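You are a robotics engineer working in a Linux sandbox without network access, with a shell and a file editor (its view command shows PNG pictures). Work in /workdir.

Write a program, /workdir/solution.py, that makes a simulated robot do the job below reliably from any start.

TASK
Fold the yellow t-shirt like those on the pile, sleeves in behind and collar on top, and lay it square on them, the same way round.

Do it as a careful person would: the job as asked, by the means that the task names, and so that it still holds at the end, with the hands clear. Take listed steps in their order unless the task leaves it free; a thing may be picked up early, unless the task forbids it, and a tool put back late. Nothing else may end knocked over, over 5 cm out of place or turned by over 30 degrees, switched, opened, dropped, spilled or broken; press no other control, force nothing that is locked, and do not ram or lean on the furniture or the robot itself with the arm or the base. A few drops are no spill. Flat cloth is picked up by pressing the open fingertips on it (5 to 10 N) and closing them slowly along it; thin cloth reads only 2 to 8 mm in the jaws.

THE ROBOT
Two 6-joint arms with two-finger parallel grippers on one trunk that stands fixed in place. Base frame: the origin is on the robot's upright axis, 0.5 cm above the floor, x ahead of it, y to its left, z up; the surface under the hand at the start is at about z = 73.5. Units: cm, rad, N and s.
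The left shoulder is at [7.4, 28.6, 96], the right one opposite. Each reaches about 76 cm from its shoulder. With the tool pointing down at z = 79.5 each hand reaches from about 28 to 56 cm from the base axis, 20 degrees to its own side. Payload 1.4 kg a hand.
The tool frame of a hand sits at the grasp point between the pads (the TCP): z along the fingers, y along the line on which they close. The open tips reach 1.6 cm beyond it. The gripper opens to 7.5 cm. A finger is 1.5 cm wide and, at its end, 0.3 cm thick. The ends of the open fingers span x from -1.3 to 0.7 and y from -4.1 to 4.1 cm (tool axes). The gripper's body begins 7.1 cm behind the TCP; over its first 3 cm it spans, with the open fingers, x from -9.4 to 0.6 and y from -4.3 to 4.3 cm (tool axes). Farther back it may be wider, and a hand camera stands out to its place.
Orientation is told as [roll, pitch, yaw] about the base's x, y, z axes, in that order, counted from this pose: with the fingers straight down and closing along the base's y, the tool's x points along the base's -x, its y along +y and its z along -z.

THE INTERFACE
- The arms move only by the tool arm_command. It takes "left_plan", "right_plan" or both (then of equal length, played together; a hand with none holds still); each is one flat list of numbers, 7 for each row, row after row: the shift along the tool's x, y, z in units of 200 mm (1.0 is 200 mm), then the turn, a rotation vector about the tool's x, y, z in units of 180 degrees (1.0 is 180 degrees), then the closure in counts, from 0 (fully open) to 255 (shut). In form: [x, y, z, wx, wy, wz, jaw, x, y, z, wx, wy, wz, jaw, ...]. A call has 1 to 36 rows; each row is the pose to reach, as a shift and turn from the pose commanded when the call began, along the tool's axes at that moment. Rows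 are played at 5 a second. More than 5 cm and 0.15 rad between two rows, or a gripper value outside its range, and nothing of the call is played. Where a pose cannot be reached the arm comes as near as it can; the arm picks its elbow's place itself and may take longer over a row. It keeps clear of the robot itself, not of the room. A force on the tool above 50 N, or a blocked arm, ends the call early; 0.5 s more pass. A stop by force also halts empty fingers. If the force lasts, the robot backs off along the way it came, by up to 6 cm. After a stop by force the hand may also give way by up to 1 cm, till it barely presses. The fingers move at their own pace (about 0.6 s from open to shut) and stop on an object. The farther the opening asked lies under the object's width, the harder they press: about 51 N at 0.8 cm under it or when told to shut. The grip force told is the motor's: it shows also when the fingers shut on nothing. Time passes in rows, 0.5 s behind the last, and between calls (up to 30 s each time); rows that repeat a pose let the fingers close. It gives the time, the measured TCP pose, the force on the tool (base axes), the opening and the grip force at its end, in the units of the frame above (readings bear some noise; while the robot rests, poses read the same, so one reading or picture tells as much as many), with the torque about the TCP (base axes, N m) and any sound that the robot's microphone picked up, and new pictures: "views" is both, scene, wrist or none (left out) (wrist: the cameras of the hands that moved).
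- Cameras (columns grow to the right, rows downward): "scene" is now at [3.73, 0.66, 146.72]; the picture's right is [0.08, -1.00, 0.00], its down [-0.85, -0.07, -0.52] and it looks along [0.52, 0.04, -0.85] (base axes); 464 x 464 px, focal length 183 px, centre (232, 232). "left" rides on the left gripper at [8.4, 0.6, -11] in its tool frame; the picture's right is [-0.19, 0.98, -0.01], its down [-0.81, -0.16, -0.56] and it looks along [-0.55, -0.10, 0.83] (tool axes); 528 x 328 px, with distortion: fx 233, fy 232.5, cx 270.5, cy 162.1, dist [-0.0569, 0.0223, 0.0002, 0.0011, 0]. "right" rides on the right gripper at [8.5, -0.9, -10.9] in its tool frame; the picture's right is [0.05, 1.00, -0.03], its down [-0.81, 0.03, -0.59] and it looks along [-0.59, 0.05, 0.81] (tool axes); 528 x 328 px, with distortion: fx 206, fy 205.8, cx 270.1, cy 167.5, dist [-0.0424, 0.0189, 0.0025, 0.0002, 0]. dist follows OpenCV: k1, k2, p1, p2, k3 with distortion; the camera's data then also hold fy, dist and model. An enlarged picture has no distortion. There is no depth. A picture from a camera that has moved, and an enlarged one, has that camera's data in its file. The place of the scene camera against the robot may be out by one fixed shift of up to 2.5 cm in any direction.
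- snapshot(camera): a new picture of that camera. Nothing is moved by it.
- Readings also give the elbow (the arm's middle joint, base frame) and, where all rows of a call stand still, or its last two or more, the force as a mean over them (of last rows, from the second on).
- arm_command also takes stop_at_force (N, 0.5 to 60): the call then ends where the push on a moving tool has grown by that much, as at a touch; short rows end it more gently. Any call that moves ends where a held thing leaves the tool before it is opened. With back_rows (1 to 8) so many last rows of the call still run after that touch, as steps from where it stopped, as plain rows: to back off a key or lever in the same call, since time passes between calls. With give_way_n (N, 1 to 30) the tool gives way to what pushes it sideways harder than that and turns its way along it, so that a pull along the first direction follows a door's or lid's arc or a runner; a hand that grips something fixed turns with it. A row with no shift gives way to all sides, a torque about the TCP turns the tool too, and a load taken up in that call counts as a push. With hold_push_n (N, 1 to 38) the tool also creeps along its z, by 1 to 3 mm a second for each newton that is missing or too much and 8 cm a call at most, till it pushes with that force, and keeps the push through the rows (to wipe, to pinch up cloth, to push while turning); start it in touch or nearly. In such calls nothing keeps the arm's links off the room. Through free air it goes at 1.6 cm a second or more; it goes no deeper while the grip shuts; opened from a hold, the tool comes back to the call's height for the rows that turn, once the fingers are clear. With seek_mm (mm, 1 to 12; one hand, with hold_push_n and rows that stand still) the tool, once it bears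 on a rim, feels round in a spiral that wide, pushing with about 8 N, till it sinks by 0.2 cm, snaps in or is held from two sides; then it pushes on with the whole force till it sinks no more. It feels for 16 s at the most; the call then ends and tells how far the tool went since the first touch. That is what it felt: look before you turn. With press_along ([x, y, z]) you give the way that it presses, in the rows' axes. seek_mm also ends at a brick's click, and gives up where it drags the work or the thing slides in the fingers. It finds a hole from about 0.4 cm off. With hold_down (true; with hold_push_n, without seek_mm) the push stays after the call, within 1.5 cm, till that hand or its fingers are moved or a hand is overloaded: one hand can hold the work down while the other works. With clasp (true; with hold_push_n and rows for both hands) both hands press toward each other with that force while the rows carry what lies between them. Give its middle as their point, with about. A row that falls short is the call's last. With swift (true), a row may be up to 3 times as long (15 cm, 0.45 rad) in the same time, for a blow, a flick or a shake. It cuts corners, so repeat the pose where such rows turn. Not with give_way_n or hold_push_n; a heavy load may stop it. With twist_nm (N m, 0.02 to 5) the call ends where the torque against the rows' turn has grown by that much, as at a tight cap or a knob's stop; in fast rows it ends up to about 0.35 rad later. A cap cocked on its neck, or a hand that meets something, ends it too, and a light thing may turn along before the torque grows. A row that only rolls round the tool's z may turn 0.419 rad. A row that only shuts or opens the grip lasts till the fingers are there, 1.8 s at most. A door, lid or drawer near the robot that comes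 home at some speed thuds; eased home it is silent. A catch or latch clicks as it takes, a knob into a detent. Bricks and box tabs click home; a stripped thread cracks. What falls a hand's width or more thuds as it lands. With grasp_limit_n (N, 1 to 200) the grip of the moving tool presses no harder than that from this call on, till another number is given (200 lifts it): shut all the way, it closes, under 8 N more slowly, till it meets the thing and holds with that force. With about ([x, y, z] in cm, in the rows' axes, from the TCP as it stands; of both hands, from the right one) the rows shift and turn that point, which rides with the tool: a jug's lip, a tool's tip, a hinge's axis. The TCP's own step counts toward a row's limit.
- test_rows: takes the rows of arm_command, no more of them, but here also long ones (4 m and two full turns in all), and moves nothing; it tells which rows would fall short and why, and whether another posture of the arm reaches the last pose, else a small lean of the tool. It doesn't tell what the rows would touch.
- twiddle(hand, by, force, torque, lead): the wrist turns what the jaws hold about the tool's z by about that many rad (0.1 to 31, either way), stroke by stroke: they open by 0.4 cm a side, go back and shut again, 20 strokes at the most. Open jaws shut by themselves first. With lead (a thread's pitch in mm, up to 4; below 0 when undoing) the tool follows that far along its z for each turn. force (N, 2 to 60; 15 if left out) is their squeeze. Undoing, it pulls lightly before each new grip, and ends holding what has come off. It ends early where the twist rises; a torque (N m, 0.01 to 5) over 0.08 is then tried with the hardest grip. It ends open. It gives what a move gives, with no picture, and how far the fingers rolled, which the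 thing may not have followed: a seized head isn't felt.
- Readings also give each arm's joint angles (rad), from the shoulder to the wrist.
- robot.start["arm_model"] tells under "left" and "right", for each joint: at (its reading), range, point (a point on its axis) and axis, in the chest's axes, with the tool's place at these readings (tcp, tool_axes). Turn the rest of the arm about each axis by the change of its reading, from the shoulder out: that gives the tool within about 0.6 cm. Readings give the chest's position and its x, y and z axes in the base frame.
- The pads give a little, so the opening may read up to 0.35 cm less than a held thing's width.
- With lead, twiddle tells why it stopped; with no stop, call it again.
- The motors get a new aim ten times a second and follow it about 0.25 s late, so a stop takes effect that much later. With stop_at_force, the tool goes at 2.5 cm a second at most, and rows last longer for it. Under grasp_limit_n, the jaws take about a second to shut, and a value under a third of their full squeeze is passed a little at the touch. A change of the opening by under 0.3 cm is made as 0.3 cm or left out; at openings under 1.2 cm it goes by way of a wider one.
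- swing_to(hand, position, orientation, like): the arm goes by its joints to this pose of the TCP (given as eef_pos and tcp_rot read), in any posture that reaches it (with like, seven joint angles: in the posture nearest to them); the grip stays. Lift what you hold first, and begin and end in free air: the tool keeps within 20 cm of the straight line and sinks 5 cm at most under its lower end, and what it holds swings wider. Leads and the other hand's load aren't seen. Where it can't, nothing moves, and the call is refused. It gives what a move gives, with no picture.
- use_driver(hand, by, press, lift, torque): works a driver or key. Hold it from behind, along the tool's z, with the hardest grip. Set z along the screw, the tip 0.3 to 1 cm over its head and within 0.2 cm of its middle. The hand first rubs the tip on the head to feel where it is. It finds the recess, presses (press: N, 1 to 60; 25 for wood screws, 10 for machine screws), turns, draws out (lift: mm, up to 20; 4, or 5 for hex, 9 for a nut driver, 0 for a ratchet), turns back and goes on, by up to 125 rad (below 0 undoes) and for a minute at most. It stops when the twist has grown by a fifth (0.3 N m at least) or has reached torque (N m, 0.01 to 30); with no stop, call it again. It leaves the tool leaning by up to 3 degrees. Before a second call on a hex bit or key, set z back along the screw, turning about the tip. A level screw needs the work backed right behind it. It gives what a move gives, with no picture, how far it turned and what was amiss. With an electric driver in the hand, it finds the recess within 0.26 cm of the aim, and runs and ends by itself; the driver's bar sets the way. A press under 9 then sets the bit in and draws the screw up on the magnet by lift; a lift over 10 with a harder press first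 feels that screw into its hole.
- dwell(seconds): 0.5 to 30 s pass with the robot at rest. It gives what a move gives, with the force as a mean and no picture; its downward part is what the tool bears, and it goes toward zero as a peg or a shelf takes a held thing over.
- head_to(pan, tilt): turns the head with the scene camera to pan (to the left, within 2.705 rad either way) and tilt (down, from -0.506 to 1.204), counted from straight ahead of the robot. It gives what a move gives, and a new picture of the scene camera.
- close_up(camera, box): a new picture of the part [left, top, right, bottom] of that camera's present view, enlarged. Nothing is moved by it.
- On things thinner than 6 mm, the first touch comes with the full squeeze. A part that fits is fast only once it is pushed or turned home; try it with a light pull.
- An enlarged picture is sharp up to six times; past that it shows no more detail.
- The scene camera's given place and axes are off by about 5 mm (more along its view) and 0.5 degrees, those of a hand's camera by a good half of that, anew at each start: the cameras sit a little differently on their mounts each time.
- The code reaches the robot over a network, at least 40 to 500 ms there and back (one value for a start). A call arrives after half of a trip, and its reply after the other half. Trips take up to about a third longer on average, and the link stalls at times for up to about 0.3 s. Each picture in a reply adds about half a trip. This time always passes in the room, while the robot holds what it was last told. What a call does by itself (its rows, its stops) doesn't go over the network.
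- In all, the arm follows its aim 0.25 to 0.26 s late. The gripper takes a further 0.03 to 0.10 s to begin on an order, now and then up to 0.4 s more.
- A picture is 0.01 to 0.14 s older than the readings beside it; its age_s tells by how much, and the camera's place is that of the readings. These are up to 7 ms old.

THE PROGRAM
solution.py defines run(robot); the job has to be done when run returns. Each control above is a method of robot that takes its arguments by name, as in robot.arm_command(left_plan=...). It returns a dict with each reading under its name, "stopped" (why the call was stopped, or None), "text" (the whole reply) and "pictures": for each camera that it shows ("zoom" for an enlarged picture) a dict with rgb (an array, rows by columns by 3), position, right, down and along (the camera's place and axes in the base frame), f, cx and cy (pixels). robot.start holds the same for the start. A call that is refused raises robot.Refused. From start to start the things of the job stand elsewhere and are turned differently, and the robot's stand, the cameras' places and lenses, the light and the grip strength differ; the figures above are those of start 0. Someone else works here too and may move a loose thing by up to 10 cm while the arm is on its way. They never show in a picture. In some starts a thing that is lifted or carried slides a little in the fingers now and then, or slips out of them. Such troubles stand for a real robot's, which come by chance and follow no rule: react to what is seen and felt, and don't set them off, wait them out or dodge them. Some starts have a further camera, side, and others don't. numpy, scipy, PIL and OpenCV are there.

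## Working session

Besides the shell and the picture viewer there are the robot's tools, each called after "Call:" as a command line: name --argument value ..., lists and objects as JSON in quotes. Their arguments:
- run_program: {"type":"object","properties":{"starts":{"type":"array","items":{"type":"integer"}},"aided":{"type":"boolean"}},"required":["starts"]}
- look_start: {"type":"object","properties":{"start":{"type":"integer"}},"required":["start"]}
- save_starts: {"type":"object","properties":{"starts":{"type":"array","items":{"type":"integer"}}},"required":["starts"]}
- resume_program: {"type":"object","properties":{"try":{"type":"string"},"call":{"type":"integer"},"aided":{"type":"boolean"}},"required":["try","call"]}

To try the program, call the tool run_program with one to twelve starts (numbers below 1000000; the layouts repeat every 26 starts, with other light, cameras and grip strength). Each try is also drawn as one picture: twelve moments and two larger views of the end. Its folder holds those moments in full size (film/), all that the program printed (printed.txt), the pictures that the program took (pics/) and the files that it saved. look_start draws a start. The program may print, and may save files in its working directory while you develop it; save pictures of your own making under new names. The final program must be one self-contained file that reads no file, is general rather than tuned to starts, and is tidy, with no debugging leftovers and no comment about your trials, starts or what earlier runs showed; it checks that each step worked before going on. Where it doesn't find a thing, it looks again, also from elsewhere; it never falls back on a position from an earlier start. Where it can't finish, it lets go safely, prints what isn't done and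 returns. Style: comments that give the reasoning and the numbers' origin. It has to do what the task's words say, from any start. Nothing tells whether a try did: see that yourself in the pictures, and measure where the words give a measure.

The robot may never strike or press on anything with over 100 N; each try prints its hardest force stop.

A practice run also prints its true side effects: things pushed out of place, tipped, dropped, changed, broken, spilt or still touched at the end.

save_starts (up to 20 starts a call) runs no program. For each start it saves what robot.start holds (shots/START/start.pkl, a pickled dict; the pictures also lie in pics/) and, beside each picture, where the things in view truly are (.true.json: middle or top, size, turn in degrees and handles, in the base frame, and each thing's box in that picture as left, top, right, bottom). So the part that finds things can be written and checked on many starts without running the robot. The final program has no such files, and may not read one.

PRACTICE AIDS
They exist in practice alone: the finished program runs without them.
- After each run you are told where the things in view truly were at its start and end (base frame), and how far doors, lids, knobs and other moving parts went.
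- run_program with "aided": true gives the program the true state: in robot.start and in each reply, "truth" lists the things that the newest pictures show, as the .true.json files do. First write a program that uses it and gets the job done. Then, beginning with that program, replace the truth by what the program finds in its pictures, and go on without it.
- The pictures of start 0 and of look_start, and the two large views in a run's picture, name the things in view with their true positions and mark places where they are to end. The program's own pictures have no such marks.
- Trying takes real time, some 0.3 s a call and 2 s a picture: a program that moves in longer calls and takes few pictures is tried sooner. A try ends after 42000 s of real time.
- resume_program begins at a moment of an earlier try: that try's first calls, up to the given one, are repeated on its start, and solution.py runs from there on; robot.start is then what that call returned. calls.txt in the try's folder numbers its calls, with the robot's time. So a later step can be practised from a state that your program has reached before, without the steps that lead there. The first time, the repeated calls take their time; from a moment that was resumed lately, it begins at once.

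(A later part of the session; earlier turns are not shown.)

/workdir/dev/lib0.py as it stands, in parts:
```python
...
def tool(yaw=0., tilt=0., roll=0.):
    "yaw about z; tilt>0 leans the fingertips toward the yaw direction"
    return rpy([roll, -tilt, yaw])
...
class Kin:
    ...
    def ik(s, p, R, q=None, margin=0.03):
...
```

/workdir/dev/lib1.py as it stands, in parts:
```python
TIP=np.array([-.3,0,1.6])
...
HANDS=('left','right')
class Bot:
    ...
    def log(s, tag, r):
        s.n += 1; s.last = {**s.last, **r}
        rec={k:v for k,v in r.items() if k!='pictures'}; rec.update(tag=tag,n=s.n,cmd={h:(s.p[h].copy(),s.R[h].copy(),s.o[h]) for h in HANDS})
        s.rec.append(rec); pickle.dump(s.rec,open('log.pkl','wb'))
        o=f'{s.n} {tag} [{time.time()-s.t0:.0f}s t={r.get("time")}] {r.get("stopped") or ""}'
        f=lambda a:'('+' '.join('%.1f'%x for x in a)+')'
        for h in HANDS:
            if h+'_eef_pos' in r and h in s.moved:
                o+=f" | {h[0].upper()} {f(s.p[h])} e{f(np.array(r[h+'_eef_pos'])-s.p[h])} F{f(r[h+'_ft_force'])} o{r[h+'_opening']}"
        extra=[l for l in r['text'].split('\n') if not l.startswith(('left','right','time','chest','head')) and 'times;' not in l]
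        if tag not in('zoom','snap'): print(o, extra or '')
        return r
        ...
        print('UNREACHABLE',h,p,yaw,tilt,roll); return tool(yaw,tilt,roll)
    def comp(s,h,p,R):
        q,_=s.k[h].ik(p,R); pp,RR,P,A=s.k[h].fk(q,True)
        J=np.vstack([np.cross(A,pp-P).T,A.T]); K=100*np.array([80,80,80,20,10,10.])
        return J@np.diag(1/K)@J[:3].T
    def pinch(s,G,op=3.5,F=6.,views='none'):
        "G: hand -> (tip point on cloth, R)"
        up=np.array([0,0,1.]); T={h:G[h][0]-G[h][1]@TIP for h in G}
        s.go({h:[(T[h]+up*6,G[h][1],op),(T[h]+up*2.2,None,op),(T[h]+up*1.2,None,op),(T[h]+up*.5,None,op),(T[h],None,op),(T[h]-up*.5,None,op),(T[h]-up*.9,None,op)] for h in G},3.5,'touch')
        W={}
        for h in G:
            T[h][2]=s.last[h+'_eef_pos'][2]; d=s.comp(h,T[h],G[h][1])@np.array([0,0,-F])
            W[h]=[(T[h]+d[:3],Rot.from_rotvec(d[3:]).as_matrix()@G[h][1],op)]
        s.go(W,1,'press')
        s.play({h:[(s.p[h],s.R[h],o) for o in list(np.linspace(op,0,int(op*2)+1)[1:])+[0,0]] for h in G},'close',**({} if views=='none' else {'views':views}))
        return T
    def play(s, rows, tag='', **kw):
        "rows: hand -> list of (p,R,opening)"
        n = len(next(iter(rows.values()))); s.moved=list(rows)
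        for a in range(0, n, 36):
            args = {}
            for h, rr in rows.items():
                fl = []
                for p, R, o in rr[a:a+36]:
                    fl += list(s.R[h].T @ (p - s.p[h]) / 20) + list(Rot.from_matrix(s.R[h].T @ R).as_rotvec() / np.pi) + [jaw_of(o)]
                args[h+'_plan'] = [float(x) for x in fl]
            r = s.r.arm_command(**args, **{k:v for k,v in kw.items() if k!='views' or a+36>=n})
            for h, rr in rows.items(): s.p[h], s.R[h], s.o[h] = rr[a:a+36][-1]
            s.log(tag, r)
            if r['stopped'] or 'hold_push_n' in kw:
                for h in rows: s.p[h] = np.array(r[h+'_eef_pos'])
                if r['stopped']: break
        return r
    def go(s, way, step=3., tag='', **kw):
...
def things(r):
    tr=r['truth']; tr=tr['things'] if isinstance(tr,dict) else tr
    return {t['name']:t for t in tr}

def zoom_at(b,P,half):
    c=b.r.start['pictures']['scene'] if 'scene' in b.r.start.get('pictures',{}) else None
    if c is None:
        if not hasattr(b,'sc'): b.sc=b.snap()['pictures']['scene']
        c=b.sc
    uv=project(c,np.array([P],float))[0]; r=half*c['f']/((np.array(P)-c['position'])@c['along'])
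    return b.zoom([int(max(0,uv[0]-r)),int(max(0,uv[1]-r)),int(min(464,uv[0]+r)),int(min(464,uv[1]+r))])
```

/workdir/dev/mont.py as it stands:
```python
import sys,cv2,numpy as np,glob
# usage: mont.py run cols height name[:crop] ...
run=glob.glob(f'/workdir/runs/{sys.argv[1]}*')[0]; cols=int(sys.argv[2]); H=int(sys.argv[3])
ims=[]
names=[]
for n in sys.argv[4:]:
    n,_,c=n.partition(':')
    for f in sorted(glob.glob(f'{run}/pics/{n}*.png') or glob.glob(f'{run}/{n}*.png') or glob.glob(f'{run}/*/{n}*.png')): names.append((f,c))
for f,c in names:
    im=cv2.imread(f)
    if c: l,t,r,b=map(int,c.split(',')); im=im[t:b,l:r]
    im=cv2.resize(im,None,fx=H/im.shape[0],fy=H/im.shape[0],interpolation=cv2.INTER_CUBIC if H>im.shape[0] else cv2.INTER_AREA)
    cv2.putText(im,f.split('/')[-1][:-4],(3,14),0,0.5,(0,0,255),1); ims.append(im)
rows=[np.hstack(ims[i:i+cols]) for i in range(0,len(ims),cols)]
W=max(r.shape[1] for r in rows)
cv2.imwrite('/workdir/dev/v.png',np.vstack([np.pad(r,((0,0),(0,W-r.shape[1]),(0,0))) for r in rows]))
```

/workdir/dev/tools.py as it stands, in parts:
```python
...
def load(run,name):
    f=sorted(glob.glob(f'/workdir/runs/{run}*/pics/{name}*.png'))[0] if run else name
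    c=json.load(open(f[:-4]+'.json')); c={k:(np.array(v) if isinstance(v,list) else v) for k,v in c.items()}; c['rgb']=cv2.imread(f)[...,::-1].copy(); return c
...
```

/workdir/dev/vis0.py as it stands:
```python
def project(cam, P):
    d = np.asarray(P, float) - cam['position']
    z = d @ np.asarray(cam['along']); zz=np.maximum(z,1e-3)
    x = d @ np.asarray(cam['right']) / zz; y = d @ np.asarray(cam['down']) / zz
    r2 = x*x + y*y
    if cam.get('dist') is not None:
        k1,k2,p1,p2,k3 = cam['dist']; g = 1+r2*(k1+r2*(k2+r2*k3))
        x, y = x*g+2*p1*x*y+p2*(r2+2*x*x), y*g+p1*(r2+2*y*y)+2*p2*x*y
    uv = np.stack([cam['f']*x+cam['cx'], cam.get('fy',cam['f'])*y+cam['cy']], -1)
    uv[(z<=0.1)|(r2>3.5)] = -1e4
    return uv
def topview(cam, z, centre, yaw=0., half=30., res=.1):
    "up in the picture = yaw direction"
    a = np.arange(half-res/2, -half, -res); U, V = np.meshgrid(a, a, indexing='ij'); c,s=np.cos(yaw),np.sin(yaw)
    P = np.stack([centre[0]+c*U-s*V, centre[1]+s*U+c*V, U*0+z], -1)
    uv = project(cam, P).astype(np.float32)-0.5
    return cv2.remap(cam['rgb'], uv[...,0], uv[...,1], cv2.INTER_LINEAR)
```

Call:
run_program --starts '[5,21,6]' --aided true

```text
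start 5: the program ran to its end; ended at 32 s after 13 calls; force stops 0; side effects: none; picture: runs/005_start5/film.png
truly, at the start (base frame, cm): yellow t-shirt middle [43.2, 2.6, 74.0], its own corners (two of the hem, then the upper outer ends) [[24.4, 19.8, 74.0], [21.2, -10.1, 74.0], [50.7, -21.4, 74.1], [55.7, 24.4, 74.1]], the middle of its top edge [61.1, 0.6, 74.0], 100% lying open; folded teal t-shirt middle [33.1, -34.7, 76.7]; folded pink t-shirt middle [32.5, -34.2, 74.7]; table bell middle [32.7, 43.9, 78.7], turned -160.0 degrees
truly, at the end (base frame, cm): yellow t-shirt middle [43.2, 2.6, 74.0], its own corners (two of the hem, then the upper outer ends) [[24.4, 19.8, 74.0], [21.2, -10.1, 74.0], [50.7, -21.4, 74.1], [55.7, 24.4, 74.1]], the middle of its top edge [61.1, 0.6, 74.0], 100% lying open; folded teal t-shirt middle [33.1, -34.7, 76.7]; folded pink t-shirt middle [32.5, -34.2, 74.7]; table bell middle [32.7, 43.9, 78.7], turned -160.0 degrees; soap flakes packet middle [75.9, 33.7, 84.8], turned -93.0 degrees
1 over [1s t=2.1]  | L (55.3 10.0 85.4) e(-5.4 0.4 3.2) F(-3.4 1.5 -1.9) o4.0 | R (27.5 13.1 85.4) e(0.5 -3.8 1.9) F(-1.9 -3.4 0.5) o4.0 
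2 touch [3s t=4.5]  | L (55.3 10.0 74.8) e(-5.7 0.4 4.7) F(0.8 -0.6 0.7) o3.5 | R (27.5 13.1 74.8) e(0.3 -3.6 3.7) F(-0.8 -0.8 -0.3) o3.5 
3 press [3s t=6.0]  | L (54.0 10.5 77.0) e(-6.1 0.7 3.4) F(-0.8 -0.3 -1.2) o3.5 | R (26.9 12.0 76.5) e(0.1 -4.1 2.4) F(-0.9 -1.9 -1.3) o3.5 
4 close [7s t=10.4]  | L (54.0 10.5 77.0) e(-6.1 0.7 3.6) F(-1.5 0.2 -0.8) o0.0 | R (26.9 12.0 76.5) e(0.1 -4.1 2.5) F(0.2 1.0 -0.3) o0.0 
UNREACHABLE right [ 25.83  18.6  110.5 ] -0.11051393417100754 0.3 0
5 hang [10s t=14.2]  | L (52.4 15.6 110.0) e(-4.5 -7.9 -14.9) F(-2.2 0.9 -0.2) o0.0 | R (25.1 18.7 110.4) e(0.9 -13.1 -17.4) F(-0.6 -0.4 -1.7) o0.0 
UNREACHABLE right [ 25.72  17.61 106.5 ] -0.11051393417100754 0.3 0
7 down [14s t=18.6]  | L (53.3 -4.6 86.2) e(-11.2 0.8 -5.7) F(-5.1 4.1 -0.1) o0.0 | R (25.9 -1.5 86.4) e(-0.0 -3.5 -8.4) F(0.0 0.8 0.4) o0.0 
9 arc [17s t=21.9]  | L (55.3 10.3 90.4) e(-9.6 -4.5 -6.3) F(-0.9 0.3 -0.5) o0.0 | R (27.5 13.4 90.4) e(-0.3 -9.4 -7.3) F(-0.7 -2.8 -0.3) o0.0 
UNREACHABLE right [29.37 23.24 77.5 ] -0.11051393417100754 0.3 -0.0
10 lay [19s t=24.5]  | L (56.4 20.2 77.4) e(-12.8 -9.4 1.4) F(4.0 -1.9 -0.3) o0.0 | R (28.6 23.3 77.4) e(-1.6 -15.4 1.8) F(-1.9 -1.4 -0.1) o0.0 ['the left forearm leant on something, up to 5 N']
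UNREACHABLE right [29.37 23.24 77.5 ] -0.11051393417100754 0.3 -0.0
UNREACHABLE right [29.37 23.24 77.5 ] -0.11051393417100754 0.3 -0.0
UNREACHABLE right [29.48 24.23 79.5 ] -0.11051393417100754 0.3 -0.0
UNREACHABLE right [29.7  26.22 85.5 ] -0.11051393417100754 0.3 -0.0
11 release [22s t=28.2]  | L (56.8 23.2 85.4) e(-11.1 -10.6 -1.5) F(-2.0 1.1 0.0) o3.0 | R (28.9 26.3 85.4) e(-1.9 -16.5 -2.7) F(-0.4 -1.6 -0.5) o3.0 
12 aside [24s t=31.1]  | L (35.0 38.0 100.0) e(0.8 -16.0 -0.6) F(1.9 -0.3 0.5) o6.5 | R (28.0 -30.0 100.0) e(-1.4 -3.0 -5.7) F(-0.4 -0.7 -2.1) o6.5

start 21: the program ran to its end; ended at 22 s after 13 calls; force stops 0; side effects: none; picture: runs/005_start21/film.png
truly, at the start (base frame, cm): yellow t-shirt middle [43.2, 0.5, 74.1], its own corners (two of the hem, then the upper outer ends) [[21.5, 13.8, 74.0], [24.1, -16.2, 74.1], [55.3, -21.5, 74.2], [51.3, 24.3, 74.2]], the middle of its top edge [61.2, 2.1, 74.0], 100% lying open; folded teal t-shirt middle [38.0, -41.9, 76.8]; folded pink t-shirt middle [37.6, -41.2, 74.8]
truly, at the end (base frame, cm): yellow t-shirt middle [43.2, 0.5, 74.1], its own corners (two of the hem, then the upper outer ends) [[21.5, 13.8, 74.0], [24.1, -16.2, 74.1], [55.3, -21.5, 74.2], [51.3, 24.3, 74.2]], the middle of its top edge [61.2, 2.1, 74.0], 100% lying open; folded teal t-shirt middle [38.0, -41.9, 76.8]; folded pink t-shirt middle [37.6, -41.2, 74.8]; fabric dye box middle [70.5, -42.7, 78.9], turned -136.0 degrees
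1 over [1s t=2.1]  | L (53.7 10.2 85.5) e(-0.6 -0.4 0.7) F(-2.5 1.5 -0.1) o3.5 | R (25.8 7.8 85.5) e(-0.4 -0.3 0.0) F(-0.2 -1.3 -0.2) o3.54 
2 touch [2s t=3.5]  | L (53.7 10.2 74.9) e(-0.2 -0.5 4.1) F(0.3 -0.6 2.2) o3.5 | R (25.8 7.8 74.9) e(0.1 0.5 4.4) F(-0.7 -0.6 1.4) o3.54 
3 press [3s t=5.1]  | L (52.3 10.7 76.5) e(-0.6 -0.1 2.7) F(-4.0 1.8 0.3) o3.5 | R (25.2 6.7 77.6) e(-0.1 -0.4 2.9) F(0.9 -0.2 -0.4) o3.54 
4 close [6s t=8.6]  | L (52.3 10.7 76.5) e(-0.6 -0.2 2.8) F(-0.4 0.3 0.3) o0.0 | R (25.2 6.7 77.6) e(-0.1 -0.3 3.1) F(-0.6 0.8 -0.6) o0.0 
5 hang [9s t=10.7]  | L (49.8 15.2 110.2) e(2.7 -6.4 -24.3) F(-2.4 1.6 -1.3) o0.0 | R (21.5 12.7 109.5) e(3.3 -7.0 -22.2) F(0.0 0.6 -1.3) o0.0 
7 down [11s t=12.1]  | L (54.5 -4.5 86.1) e(-2.1 13.0 -0.1) F(-1.6 1.9 -0.6) o0.0 | R (27.0 -6.9 86.5) e(-3.0 12.5 0.8) F(-1.2 0.0 -0.5) o0.0 
9 arc [13s t=13.7]  | L (53.7 10.5 90.5) e(-0.9 -0.9 -2.8) F(-5.1 2.2 -0.4) o0.0 | R (25.8 8.1 90.5) e(-1.6 -2.2 -2.7) F(-1.8 -2.5 0.4) o0.0 
UNREACHABLE right [25.91 15.13 81.55] 0.08572687577074478 0.3 -0.5
UNREACHABLE right [25.66 18.12 77.55] 0.08572687577074478 0.3 -0.5
10 lay [16s t=15.9]  | L (52.8 21.2 77.3) e(-0.3 -5.1 2.9) F(1.1 -0.5 -0.5) o0.0 | R (24.9 18.8 77.3) e(-1.7 -7.4 4.7) F(-1.4 -3.3 -0.2) o0.0 
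UNREACHABLE right [25.66 18.12 77.55] 0.08572687577074478 0.3 -0.5
UNREACHABLE right [25.66 18.12 77.55] 0.08572687577074478 0.3 -0.5
UNREACHABLE right [25.57 19.11 79.55] 0.08572687577074478 0.3 -0.5
UNREACHABLE right [25.4  21.1  85.55] 0.08572687577074478 0.3 -0.5
11 release [18s t=18.7]  | L (52.5 24.2 85.3) e(-0.6 -7.6 -5.3) F(-0.8 -0.1 -1.0) o3.01 | R (24.6 21.8 85.3) e(-1.4 -10.4 -3.5) F(2.3 4.0 -0.6) o3.01 
12 aside [20s t=21.8]  | L (35.0 38.0 100.0) e(0.1 -9.2 -2.7) F(-0.6 0.8 -0.4) o7.5 | R (28.0 -30.0 100.0) e(0.9 -11.5 -11.2) F(-0.8 1.9 -0.2) o7.46

start 6: the program ran to its end; ended at 21 s after 13 calls; force stops 0; side effects: none; picture: runs/005_start6/film.png
truly, at the start (base frame, cm): yellow t-shirt middle [40.0, 2.7, 75.0], its own corners (two of the hem, then the upper outer ends) [[17.9, 15.2, 75.0], [21.5, -14.7, 75.0], [52.8, -19.0, 75.1], [47.3, 26.7, 75.1]], the middle of its top edge [57.9, 4.8, 74.9], 100% lying open; folded teal t-shirt middle [33.0, -38.6, 77.7]; folded pink t-shirt middle [32.4, -38.1, 75.7]
truly, at the end (base frame, cm): yellow t-shirt middle [40.0, 2.7, 75.0], its own corners (two of the hem, then the upper outer ends) [[17.9, 15.2, 75.0], [21.5, -14.7, 75.0], [52.8, -19.0, 75.1], [47.3, 26.7, 75.1]], the middle of its top edge [57.9, 4.8, 74.9], 100% lying open; folded teal t-shirt middle [33.0, -38.6, 77.7]; folded pink t-shirt middle [32.4, -38.1, 75.7]; soap flakes packet middle [75.6, 29.5, 85.8], turned -94.0 degrees
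1 over [1s t=2.1]  | L (50.2 12.6 86.4) e(-0.4 -0.1 0.4) F(-0.5 -0.3 0.1) o2.49 | R (22.4 9.3 86.4) e(-0.1 -0.4 0.4) F(0.3 -1.0 -0.4) o2.49 
2 touch [2s t=3.6]  | L (50.2 12.6 75.8) e(0.1 -0.3 3.0) F(0.8 0.2 1.4) o2.49 | R (22.4 9.3 75.8) e(0.1 0.5 3.5) F(1.1 0.1 1.2) o2.49 
3 press [3s t=4.8]  | L (48.8 13.1 76.8) e(0.0 -0.2 2.0) F(0.6 -0.5 -0.3) o2.49 | R (21.9 8.2 77.7) e(-0.1 -0.4 1.9) F(-0.4 -0.6 -1.3) o2.49 
4 close [5s t=7.7]  | L (48.8 13.1 76.8) e(-0.1 -0.1 2.0) F(0.1 -0.2 0.4) o0.0 | R (21.9 8.2 77.7) e(-0.1 -0.4 2.1) F(0.6 -1.1 -0.3) o0.0 
UNREACHABLE right [ 19.53  14.33 111.5 ] 0.11855141630706324 0.3 0
5 hang [8s t=10.3]  | L (46.2 17.5 111.2) e(2.6 -8.4 -18.3) F(-3.0 1.7 -1.0) o0.0 | R (18.8 14.2 111.4) e(2.2 -8.7 -18.4) F(-0.3 -0.2 -0.7) o0.0 
7 down [11s t=13.4]  | L (51.7 -2.0 87.3) e(-4.1 3.4 -5.1) F(-2.1 1.6 0.8) o0.0 | R (24.1 -5.3 87.4) e(-1.6 3.9 -5.2) F(-0.4 0.9 0.9) o0.0 
9 arc [13s t=14.4]  | L (50.2 12.9 91.4) e(-2.6 -11.2 -9.0) F(-2.1 0.6 0.3) o0.0 | R (22.3 9.6 91.4) e(0.1 -10.4 -8.8) F(0.3 -2.2 0.2) o0.0 
UNREACHABLE right [22.28 16.67 82.5 ] 0.11855141630706324 0.3 -0.5
UNREACHABLE right [21.92 19.65 78.5 ] 0.11855141630706324 0.3 -0.5
10 lay [15s t=16.0]  | L (48.9 23.6 78.3) e(-2.3 -18.5 0.9) F(4.2 -2.3 -0.2) o0.0 | R (21.1 20.3 78.3) e(1.1 -19.1 2.7) F(-0.6 -1.5 0.2) o0.0 
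UNREACHABLE right [21.92 19.65 78.5 ] 0.11855141630706324 0.3 -0.5
UNREACHABLE right [21.92 19.65 78.5 ] 0.11855141630706324 0.3 -0.5
UNREACHABLE right [21.8  20.64 80.5 ] 0.11855141630706324 0.3 -0.5
UNREACHABLE right [21.57 22.63 86.5 ] 0.11855141630706324 0.3 -0.5
11 release [18s t=19.2]  | L (48.6 26.6 86.3) e(-0.3 -21.3 1.9) F(-4.1 1.7 -0.6) o3.0 | R (20.8 23.3 86.3) e(-0.2 -22.7 2.2) F(0.8 1.0 -0.5) o3.0 
12 aside [19s t=20.8]  | L (35.0 38.0 100.0) e(12.0 -31.6 -7.3) F(1.2 0.3 -0.9) o4.7 | R (28.0 -30.0 100.0) e(-1.6 10.5 -13.0) F(1.2 0.5 -0.1) o4.7
```

```bash
ls /workdir/runs
```

```text
002_start0
004_start0
005_start21
005_start5
005_start6
```

```bash
cd /workdir; ls runs/005_start21; python3 - <<'E'
import pickle,glob
for s in (21,5,6):
    L=pickle.load(open(glob.glob(f'runs/005_start{s}/**/log.pkl',recursive=True)[0],'rb'))
    if s==21: print(L[1]['text']); print([k for k in L[1]])
    for r in L[:7]:
        print(s,r['n'],[l for l in r['text'].split('\n') if not l.startswith(('left_','right_','time','chest','head')) and 'allow a turn' not in l])
E
python3 dev/mont.py 005_start21 3 400 '*4_scene:120,100,360,340' '*4_left' '*4_right'
```

```text
calls.txt
film
film.png
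log.pkl
pics
printed.txt
solution.py
time: 3.5
left_eef_pos: [53.46, 9.7, 78.95]
left_tcp_rot: [-0.016, -0.309, 0.089]
left_ft_force: [0.3, -0.6, 2.2]
left_wrist_torque: [-0.01, 0.06, 0.0]
left_opening: 3.5
left_gripper_force: 0.1
left_joint angles: [0.408, 1.012, 0.0, 1.07, 0.778, 1.703, 0.476]
left_elbow: [28.4, 20.3, 109.99]
right_eef_pos: [25.91, 8.24, 79.31]
right_tcp_rot: [0.018, -0.302, 0.08]
right_ft_force: [-0.7, -0.6, 1.4]
right_wrist_torque: [-0.04, 0.06, -0.04]
right_opening: 3.54
right_gripper_force: 0.1
right_joint angles: [1.103, 0.707, 0.0, 1.614, 0.644, 1.819, 0.997]
right_elbow: [14.6, -12.91, 116.1]
right hand out of reach, approached as far as the arm can: row 4 (row 4: the arm would meet the robot's body; short by 0.5 cm and 0.0 rad)
left joints allow a turn about the tool's z of: [2.618, -1.571]
right joints allow a turn about the tool's z of: [1.047, -1.745]
chest position: [-0.0, -0.0, 96.01]
chest axes: [[1.0, 0.0, 0.0], [0.0, 1.0, 0.0], [0.0, 0.0, 1.0]]
head pan, tilt: [-0.068, 1.096]
['stopped', 'text', 'time', 'left_eef_pos', 'left_tcp_rot', 'left_ft_force', 'left_wrist_torque', 'left_opening', 'left_gripper_force', 'left_joint angles', 'left_elbow', 'right_eef_pos', 'right_tcp_rot', 'right_ft_force', 'right_wrist_torque', 'right_opening', 'right_gripper_force', 'right_joint angles', 'right_elbow', 'right hand out of reach, approached as far as the arm can', "left joints allow a turn about the tool's z of", "right joints allow a turn about the tool's z of", 'chest position', 'chest axes', 'head pan, tilt', 'truth', 'tag', 'n', 'cmd']
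21 1 []
21 2 ["right hand out of reach, approached as far as the arm can: row 4 (row 4: the arm would meet the robot's body; short by 0.5 cm and 0.0 rad)"]
21 3 []
21 4 []
21 5 ['left hand out of reach, approached as far as the arm can: row 5 (row 5: the arm would meet the other arm; short by 0.8 cm and 0.0 rad)']
21 6 ['2.79 times; it has an f, cx and cy of its own']
21 7 ['left hand out of reach, approached as far as the arm can: row 1 (row 1: the arm would meet the other arm; short by 0.8 cm and 0.017 rad)']
5 1 ['left hand out of reach, approached as far as the arm can: row 7 (row 7: the arm would meet the other arm; short by 2.5 cm and 0.035 rad)', 'right hand out of reach, approached as far as the arm can: row 7 (row 7: the arm would meet the other arm; short by 1.0 cm and 0.017 rad)']
5 2 ["right hand out of reach, approached as far as the arm can: row 7 (row 7: the arm would meet the robot's body; short by 0.4 cm and 0.0 rad)"]
5 3 []
5 4 []
5 5 ['right hand out of reach, approached as far as the arm can: row 9 (row 9: the arm would meet the other arm; short by 1.4 cm and 0.087 rad)']
5 6 ['2.25 times; it has an f, cx and cy of its own']
5 7 ["right hand out of reach, approached as far as the arm can: row 10 (row 10: the arm would meet the robot's body; short by 1.8 cm and 0.0 rad)"]
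6 1 []
6 2 ["right hand out of reach, approached as far as the arm can: row 5 (row 5: the arm would meet the robot's body; short by 0.8 cm and 0.0 rad)"]
6 3 []
6 4 []
6 5 ['right hand out of reach, approached as far as the arm can: row 8 (row 8: the arm would meet the other arm; short by 0.4 cm and 0.0 rad)']
6 6 ['2.34 times; it has an f, cx and cy of its own']
6 7 ['left hand out of reach, approached as far as the arm can: row 11 (row 11: joint 4 at its end (1 is at the shoulder); short by 0.4 cm and 0.0 rad)']Traceback (most recent call last):
  File "/workdir/dev/mont.py", line 15, in <module>
    W=max(r.shape[1] for r in rows)
ValueError: max() iterable argument is empty
```

View /workdir/dev/v.png

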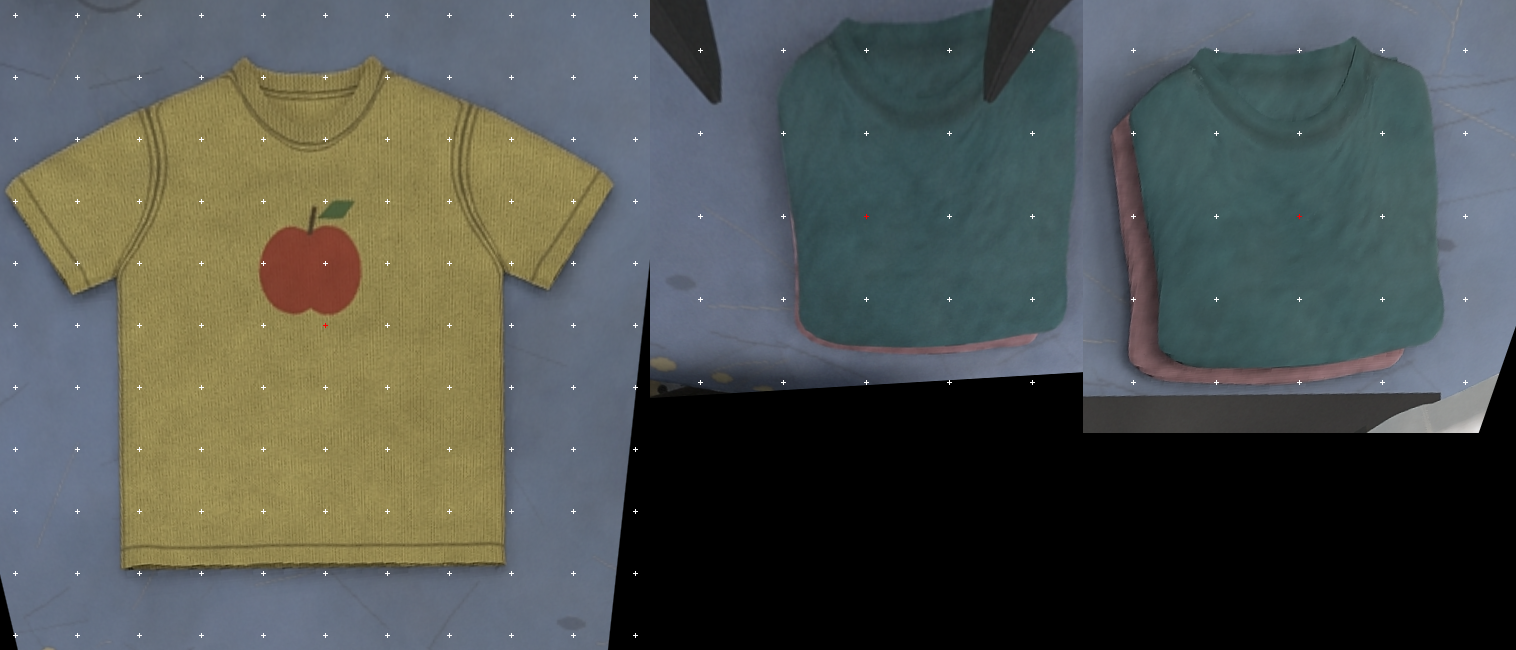

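```bash
cd /workdir; python3 - <<'E'
s=open('dev/lib1.py').read()
s=s.replace("if not l.startswith(('left','right','time','chest','head')) and 'times;' not in l]","if not l.startswith(('left_','right_','time','chest','head')) and 'times;' not in l and 'allow a turn' not in l]")
s=s.replace("            s.log(tag, r)\n","            s.log(tag, r)\n            if 'out of reach' in r['text']: raise RuntimeError('short')\n")
s+='''
UP=np.array([0,0,1.])
def frame(r):
    T=things(r)['yellow t-shirt']; oc=np.array(T['own_corners'])
    hem=(oc[0]+oc[1])/2; u=np.array(T['neck'])-hem; u[2]=0; u/=np.linalg.norm(u); v=np.array([-u[1],u[0],0])
    return hem,u,v,np.arctan2(u[1],u[0])
def axes(yaw): return np.array([np.cos(yaw),np.sin(yaw),0]),np.array([-np.sin(yaw),np.cos(yaw),0])
def turn(ax,a): return Rot.from_rotvec(ax*a).as_matrix()
def tell(r,tag=''):
    T=things(r).get('yellow t-shirt'); print(tag,'TRUTH',T and {k:T[k] for k in ('centre','corners','own_corners','neck','top_z')})
'''
s=s.replace("def pinch(s,G,op=3.5,F=6.,views='none'):","def pinch(s,G,op=3.5,F=6.,views='none',close=True):")
s=s.replace("        s.play({h:[(s.p[h],s.R[h],o) for o in list(np.linspace(op,0","        if close: s.play({h:[(s.p[h],s.R[h],o) for o in list(np.linspace(op,0")
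open('dev/lib1.py','w').write(s)
E
cat > dev/e3.py <<'E'
def rotate(b,psi,goal,F=3):
    hem,u,v,yaw=frame(b.r.start); c=hem+20*u; goal=np.array([*goal,c[2]])
    loc={'left':(8,11),'right':(-10,-10)}; y0={'left':-(psi-yaw),'right':0.}
    def at(h,t):
        uu,vv=axes(yaw+(psi-yaw)*t); return c+(goal-c)*t+uu*loc[h][0]+vv*loc[h][1]+UP*.3, tool(y0[h]+(psi-yaw)*t,.2)
    b.go({h:[(at(h,0)[0]+UP*12,at(h,0)[1],7.5)] for h in HANDS},4,'over')
    T=b.pinch({h:at(h,0) for h in HANDS},7.5,F,close=False)
    W={h:[] for h in HANDS}
    for h in HANDS:
        for t in np.linspace(0,1,17)[1:]:
            p,R=at(h,t); p=p-R@TIP; p[2]=T[h][2]; d=b.comp(h,p,R)@(-F*UP)
            W[h].append((p+d[:3],Rot.from_rotvec(d[3:]).as_matrix()@R,7.5))
    b.go(W,4,'turn')
    b.go({h:[(b.p[h]+UP*12,None,None)] for h in HANDS},4,'up')
def aside(b): return b.go({'left':[([33,33,98],tool(-1.2,.3),7.5)],'right':[([33,-30,98],tool(1.2,.3),7.5)]},4.5,'aside')
def sides(b,r,Z,op,roll,U={'left':33,'right':4.}):
    hem,u,v,yaw=frame(r); hem[2]=Z
    R0={'left':tool(yaw-np.pi,.3),'right':tool(yaw,.3)}
    def pose(h,t,z,a=0,o=0):
        p=hem+u*U[h]+v*t+UP*z; R=turn(u,-a)@R0[h]; return (p-R@TIP,R,o)
    b.go({h:[pose(h,8.7,10,o=op)] for h in HANDS},4,'over')
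    b.pinch({h:(hem+u*U[h]+v*8.7+UP*.3,R0[h]) for h in HANDS},op,views='both')
    def path(pts,tag,**kw): b.go({h:[pose(h,*q) for q in pts] for h in HANDS},2.2,tag,**kw)
    path([(8.7,3),(4,15,.2),(6,26,.5),(10,35,.7)],'hang',views='both'); zoom_at(b,hem+u*18+v*8+UP*18,28)
    path([(9,31,.7),(1,21,.4),(-10,11,.3)],'down',views='both'); zoom_at(b,hem+u*20,28)
    path([(-6,14,.3),(0,16,.3),(5,15,.3)],'arc',views='both')
    path([(9,11,.3),(12,6,roll),(15,2,roll)],'lay',views='both')
    path([(15,2,roll,2),(15,2,roll,3),(16,4,roll,3),(18,10,roll,3)],'release')
    aside(b)
    r=zoom_at(b,hem+u*20+v*6,26); tell(r); return r
def run(robot):
    b=Bot(robot); var=int(round(things(robot.start)['yellow t-shirt']['centre'][1]*10)); Z=frame(robot.start)[0][2]
    roll={26:0.1,5:.6,27:.6}.get(var,0); op={26:3.5,5:3.5,27:2.5}.get(var,3.5)
    rotate(b,np.radians(85),[46,2]); aside(b)
    r=zoom_at(b,[46,2,Z],30); tell(r)
    sides(b,r,Z,op,roll)
E
cat dev/lib0.py dev/vis0.py dev/lib1.py dev/e3.py > solution.py
```

```text
(no output)
```

Call:
run_program --starts '[5,21,6]' --aided true

```text
start 5: the program crashed; ended at 13 s after 5 calls; force stops 0; side effects: none; picture: runs/006_start5/film.png
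truly, at the start (base frame, cm): yellow t-shirt middle [43.2, 2.6, 74.0], its own corners (two of the hem, then the upper outer ends) [[24.4, 19.8, 74.0], [21.2, -10.1, 74.0], [50.7, -21.4, 74.1], [55.7, 24.4, 74.1]], the middle of its top edge [61.1, 0.6, 74.0], 100% lying open; folded teal t-shirt middle [33.1, -34.7, 76.7]; folded pink t-shirt middle [32.5, -34.2, 74.7]; table bell middle [32.7, 43.9, 78.7], turned -160.0 degrees
truly, at the end (base frame, cm): yellow t-shirt middle [46.9, 2.6, 74.1], its own corners (two of the hem, then the upper outer ends) [[31.1, -16.2, 74.0], [60.2, -17.9, 74.0], [70.1, 8.1, 73.9], [24.9, 15.0, 74.0]], the middle of its top edge [48.8, 19.7, 74.0], 100% lying open; table bell middle [32.7, 43.9, 78.7], turned -160.0 degrees; folded teal t-shirt middle [33.1, -34.7, 76.7]; folded pink t-shirt middle [32.5, -34.2, 74.7]
1 over [2s t=3.3]  | L (51.8 12.7 86.3) e(-0.1 -0.0 0.4) F(-4.2 1.5 -1.8) o7.5 | R (31.6 -6.2 86.3) e(0.2 0.1 0.6) F(-0.2 -0.2 1.9) o7.5 
2 touch [9s t=6.0]  | L (51.9 13.3 74.9) e(0.4 -0.2 0.9) F(2.2 -1.1 1.0) o7.5 | R (31.0 -6.2 74.9) e(0.0 0.2 0.7) F(-0.1 -0.4 6.0) o7.49 
3 press [26s t=7.1]  | L (51.2 13.5 74.8) e(1.0 -0.4 1.0) F(3.9 -1.4 4.4) o7.49 | R (30.6 -6.6 75.1) e(0.5 0.5 0.5) F(0.4 0.1 5.0) o7.49 
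4 turn [84s t=11.2]  | L (34.7 11.2 75.3) e(1.1 0.0 0.4) F(1.1 0.8 4.4) o7.49 | R (54.5 -9.7 74.4) e(-0.2 0.5 1.9) F(-2.7 -0.8 3.6) o7.5 
5 up [95s t=12.5]  | L (34.7 11.2 87.3) e(0.1 0.3 -4.7) F(0.4 -0.5 -1.3) o7.5 | R (54.5 -9.7 86.4) e(-0.3 0.3 -5.9) F(-1.8 -1.1 1.1) o7.5 ["right hand out of reach, approached as far as the arm can: row 2 (row 2: the arm can't take that pose from this posture; short by 2.1 cm and 0.0 rad)"]
Traceback (most recent call last):
  File "solution.py", line 190, in run
    rotate(b,np.radians(85),[46,2]); aside(b)
    ~~~~~~^^^^^^^^^^^^^^^^^^^^^^^^^
  File "solution.py", line 170, in rotate
    b.go({h:[(b.p[h]+UP*12,None,None)] for h in HANDS},4,'up')
    ~~~~^^^^^^^^^^^^^^^^^^^^^^^^^^^^^^^^^^^^^^^^^^^^^^^^^^^^^^
  File "solution.py", line 133, in go
    return s.play(rows, tag, **kw)
           ~~~~~~^^^^^^^^^^^^^^^^^
  File "solution.py", line 114, in play
    if 'out of reach' in r['text']: raise RuntimeError('short')
                                    ^^^^^^^^^^^^^^^^^^^^^^^^^^^
RuntimeError: short

start 21: the program crashed; ended at 11 s after 5 calls; force stops 0; side effects: none; picture: runs/006_start21/film.png
truly, at the start (base frame, cm): yellow t-shirt middle [43.2, 0.5, 74.1], its own corners (two of the hem, then the upper outer ends) [[21.5, 13.8, 74.0], [24.1, -16.2, 74.1], [55.3, -21.5, 74.2], [51.3, 24.3, 74.2]], the middle of its top edge [61.2, 2.1, 74.0], 100% lying open; folded teal t-shirt middle [38.0, -41.9, 76.8]; folded pink t-shirt middle [37.6, -41.2, 74.8]
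truly, at the end (base frame, cm): yellow t-shirt middle [47.0, 2.4, 74.1], its own corners (two of the hem, then the upper outer ends) [[30.7, -16.4, 74.0], [60.1, -19.0, 74.1], [70.6, 9.7, 74.1], [25.0, 14.6, 74.2]], the middle of its top edge [48.6, 20.1, 74.0], 100% lying open; canning jar middle [84.1, -14.9, 80.2], turned 175.0 degrees; fabric dye box middle [70.5, -42.7, 78.9], turned -136.0 degrees; descaler canister middle [84.1, 12.9, 79.9], turned -80.0 degrees; folded pink t-shirt middle [37.6, -41.2, 74.8]; folded teal t-shirt middle [38.0, -41.9, 76.8]
1 over [1s t=2.8]  | L (49.8 12.2 86.3) e(-0.5 0.1 0.3) F(-2.7 1.3 -0.2) o7.5 | R (33.6 -10.3 86.3) e(0.1 0.1 0.5) F(0.1 -0.8 0.8) o7.5 
2 touch [10s t=5.2]  | L (49.7 12.8 75.0) e(0.3 -0.2 0.9) F(-0.7 -0.2 3.3) o7.5 | R (33.0 -10.3 75.0) e(0.2 0.3 0.7) F(-0.3 -0.2 4.7) o7.5 
3 press [22s t=6.0]  | L (49.0 13.0 74.9) e(0.7 -0.4 1.0) F(-2.3 -0.1 2.0) o7.5 | R (32.6 -10.6 75.2) e(0.6 0.6 0.5) F(0.6 0.6 4.5) o7.49 
4 turn [72s t=9.9]  | L (34.7 11.2 75.3) e(1.2 -0.3 0.5) F(1.7 0.9 3.7) o7.49 | R (54.4 -9.7 74.4) e(-0.5 0.7 1.8) F(-5.0 -0.8 3.3) o7.5 
5 up [83s t=10.9]  | L (34.7 11.2 87.3) e(-0.2 0.3 -4.6) F(0.3 0.5 -0.7) o7.5 | R (54.4 -9.7 86.4) e(-0.4 0.2 -5.1) F(-1.8 -0.2 0.9) o7.5 ["right hand out of reach, approached as far as the arm can: row 2 (row 2: the arm can't take that pose from this posture; short by 1.0 cm and 0.0 rad)"]
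Traceback (most recent call last):
  File "solution.py", line 190, in run
    rotate(b,np.radians(85),[46,2]); aside(b)
    ~~~~~~^^^^^^^^^^^^^^^^^^^^^^^^^
  File "solution.py", line 170, in rotate
    b.go({h:[(b.p[h]+UP*12,None,None)] for h in HANDS},4,'up')
    ~~~~^^^^^^^^^^^^^^^^^^^^^^^^^^^^^^^^^^^^^^^^^^^^^^^^^^^^^^
  File "solution.py", line 133, in go
    return s.play(rows, tag, **kw)
           ~~~~~~^^^^^^^^^^^^^^^^^
  File "solution.py", line 114, in play
    if 'out of reach' in r['text']: raise RuntimeError('short')
                                    ^^^^^^^^^^^^^^^^^^^^^^^^^^^
RuntimeError: short

start 6: the program crashed; ended at 11 s after 5 calls; force stops 0; side effects: none; picture: runs/006_start6/film.png
truly, at the start (base frame, cm): yellow t-shirt middle [40.0, 2.7, 75.0], its own corners (two of the hem, then the upper outer ends) [[17.9, 15.2, 75.0], [21.5, -14.7, 75.0], [52.8, -19.0, 75.1], [47.3, 26.7, 75.1]], the middle of its top edge [57.9, 4.8, 74.9], 100% lying open; folded teal t-shirt middle [33.0, -38.6, 77.7]; folded pink t-shirt middle [32.4, -38.1, 75.7]
truly, at the end (base frame, cm): yellow t-shirt middle [45.4, 2.1, 75.0], its own corners (two of the hem, then the upper outer ends) [[26.2, -13.8, 75.0], [55.4, -21.0, 75.0], [69.9, 6.4, 74.9], [25.4, 17.1, 74.9]], the middle of its top edge [49.4, 19.4, 74.9], 100% lying open; descaler canister middle [81.2, -26.2, 80.8], turned 27.0 degrees; folded teal t-shirt middle [33.0, -38.6, 77.7]; folded pink t-shirt middle [32.4, -38.1, 75.7]; soap flakes packet middle [75.6, 29.5, 85.8], turned -94.0 degrees
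1 over [1s t=2.8]  | L (46.2 14.5 87.3) e(-0.5 0.2 0.3) F(-2.9 0.6 -0.3) o7.5 | R (30.8 -8.5 87.3) e(0.1 0.3 0.5) F(1.0 0.4 0.5) o7.5 
2 touch [10s t=5.1]  | L (46.1 15.1 75.9) e(0.4 0.0 1.1) F(-0.4 0.7 4.2) o7.5 | R (30.2 -8.5 75.9) e(0.3 0.3 1.0) F(0.3 -1.2 5.5) o7.5 
3 press [23s t=5.9]  | L (45.5 15.3 76.2) e(0.9 -0.1 0.9) F(1.8 -1.5 3.0) o7.5 | R (29.8 -8.9 76.4) e(0.6 0.6 0.5) F(2.3 0.7 3.8) o7.5 
4 turn [82s t=9.8]  | L (34.7 11.2 76.5) e(0.7 -0.1 0.3) F(0.6 0.7 1.3) o7.5 | R (54.4 -9.6 75.6) e(0.3 0.1 1.6) F(2.0 0.8 5.9) o7.5 
5 up [89s t=10.7]  | L (34.7 11.2 88.5) e(-0.3 0.4 -4.8) F(0.4 0.3 -1.5) o7.5 | R (54.4 -9.6 87.6) e(-0.1 -0.3 -6.2) F(-1.0 -0.7 0.6) o7.5 ["right hand out of reach, approached as far as the arm can: row 2 (row 2: the arm can't take that pose from this posture; short by 2.0 cm and 0.0 rad)"]
Traceback (most recent call last):
  File "solution.py", line 190, in run
    rotate(b,np.radians(85),[46,2]); aside(b)
    ~~~~~~^^^^^^^^^^^^^^^^^^^^^^^^^
  File "solution.py", line 170, in rotate
    b.go({h:[(b.p[h]+UP*12,None,None)] for h in HANDS},4,'up')
    ~~~~^^^^^^^^^^^^^^^^^^^^^^^^^^^^^^^^^^^^^^^^^^^^^^^^^^^^^^
  File "solution.py", line 133, in go
    return s.play(rows, tag, **kw)
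           ~~~~~~^^^^^^^^^^^^^^^^^
  File "solution.py", line 114, in play
    if 'out of reach' in r['text']: raise RuntimeError('short')
                                    ^^^^^^^^^^^^^^^^^^^^^^^^^^^
RuntimeError: short
```

```bash
ls /workdir/runs; ls /workdir/runs/006_start21/pics/*.png | xargs -n1 basename | tr '\n' ' '
```

```text
002_start0
004_start0
005_start21
005_start5
005_start6
006_start21
006_start5
006_start6
000_left.png 000_right.png 000_scene.png 
```

```bash
cd /workdir; python3 - <<'E'
s=open('dev/lib1.py').read()
s=s.replace("    def comp(s,h,p,R):",'''    def fit(s,h,tip,R,o=None):
        "lean outward till reachable; returns row"
        tip=np.array(tip,float); d=tip-s.k[h].pt[0]; d[2]=0; d/=np.linalg.norm(d); ax=np.cross(d,[0,0,1.])
        for a in np.arange(0,1.2,0.03):
            Q=turn(ax,a)@R
            if s.k[h].ik(tip-Q@TIP,Q,margin=np.array([.05,.05,.4,.08,.05,.05]))[1]<.1: return (tip-Q@TIP,Q,o)
        print('UNREACHABLE',h,tip); return (tip-R@TIP,R,o)
    def comp(s,h,p,R):''')
s='''import builtins, traceback
def print(*a):
    with open('log.txt','a') as f: builtins.print(*a,file=f)
def run(robot):
    try: main(robot)
    except Exception as e:
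        print(traceback.format_exc()); builtins.print('EXC',repr(e))
'''+s
open('dev/lib1.py','w').write(s)
s=open('dev/e3.py').read()
s=s.replace("b.go({h:[(b.p[h]+UP*12,None,None)] for h in HANDS},4,'up')","b.go({h:[b.fit(h,at(h,1)[0]+UP*z,at(h,1)[1]) for z in (3,10)] for h in HANDS},4,'up')")
s=s.replace("def run(robot)","def main(robot)").replace("return (p-R@TIP,R,o)","return b.fit(h,p,R,o)").replace("[46,2]); aside","[43,2]); aside")
open('dev/e3.py','w').write(s)
E
cat dev/lib0.py dev/vis0.py dev/lib1.py dev/e3.py > solution.py
```

```text
(no output)
```

Call:
run_program --starts '[5,21,6]' --aided true

```text
start 5: the program ran to its end; ended at 50 s after 20 calls; force stops 0; side effects: none; picture: runs/007_start5/film.png
truly, at the start (base frame, cm): yellow t-shirt middle [43.2, 2.6, 74.0], its own corners (two of the hem, then the upper outer ends) [[24.4, 19.8, 74.0], [21.2, -10.1, 74.0], [50.7, -21.4, 74.1], [55.7, 24.4, 74.1]], the middle of its top edge [61.1, 0.6, 74.0], 100% lying open; folded teal t-shirt middle [33.1, -34.7, 76.7]; folded pink t-shirt middle [32.5, -34.2, 74.7]; table bell middle [32.7, 43.9, 78.7], turned -160.0 degrees
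truly, at the end (base frame, cm): yellow t-shirt middle [36.8, 4.8, 74.7], its own corners (two of the hem, then the upper outer ends) [[28.4, -14.7, 74.0], [35.0, -11.5, 74.0], [38.9, 12.6, 73.9], [40.7, 12.1, 74.7]], the middle of its top edge [38.1, 21.7, 74.0], 56% lying open; folded teal t-shirt middle [33.1, -34.7, 76.7]; folded pink t-shirt middle [32.5, -34.2, 74.7]; table bell middle [32.7, 43.9, 78.7], turned -160.0 degrees; tin pail middle [60.4, -60.2, 81.3], turned -78.0 degrees

start 21: the program ran to its end; ended at 47 s after 18 calls; force stops 0; side effects: none; picture: runs/007_start21/film.png
truly, at the start (base frame, cm): yellow t-shirt middle [43.2, 0.5, 74.1], its own corners (two of the hem, then the upper outer ends) [[21.5, 13.8, 74.0], [24.1, -16.2, 74.1], [55.3, -21.5, 74.2], [51.3, 24.3, 74.2]], the middle of its top edge [61.2, 2.1, 74.0], 100% lying open; folded teal t-shirt middle [38.0, -41.9, 76.8]; folded pink t-shirt middle [37.6, -41.2, 74.8]
truly, at the end (base frame, cm): yellow t-shirt middle [36.3, 3.2, 74.6], its own corners (two of the hem, then the upper outer ends) [[26.9, -16.5, 74.0], [38.7, -17.0, 74.0], [38.2, 10.6, 74.0], [41.5, 11.1, 75.3]], the middle of its top edge [37.5, 20.9, 74.0], 60% lying open; folded pink t-shirt middle [37.6, -41.2, 74.8]; folded teal t-shirt middle [38.0, -41.9, 76.8]
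EXC RuntimeError('short')

start 6: the program ran to its end; ended at 41 s after 17 calls; force stops 0; side effects: apple tee is still touched; picture: runs/007_start6/film.png
truly, at the start (base frame, cm): yellow t-shirt middle [40.0, 2.7, 75.0], its own corners (two of the hem, then the upper outer ends) [[17.9, 15.2, 75.0], [21.5, -14.7, 75.0], [52.8, -19.0, 75.1], [47.3, 26.7, 75.1]], the middle of its top edge [57.9, 4.8, 74.9], 100% lying open; folded teal t-shirt middle [33.0, -38.6, 77.7]; folded pink t-shirt middle [32.4, -38.1, 75.7]
truly, at the end (base frame, cm): yellow t-shirt middle [35.1, 3.5, 75.7], its own corners (two of the hem, then the upper outer ends) [[27.2, -15.0, 74.9], [36.2, -17.8, 74.9], [36.8, 10.8, 74.9], [39.6, 13.3, 75.3]], the middle of its top edge [39.6, 20.6, 74.9], 52% lying open; folded pink t-shirt middle [32.4, -38.1, 75.7]; folded teal t-shirt middle [33.0, -38.6, 77.7]
EXC RuntimeError('short')
```

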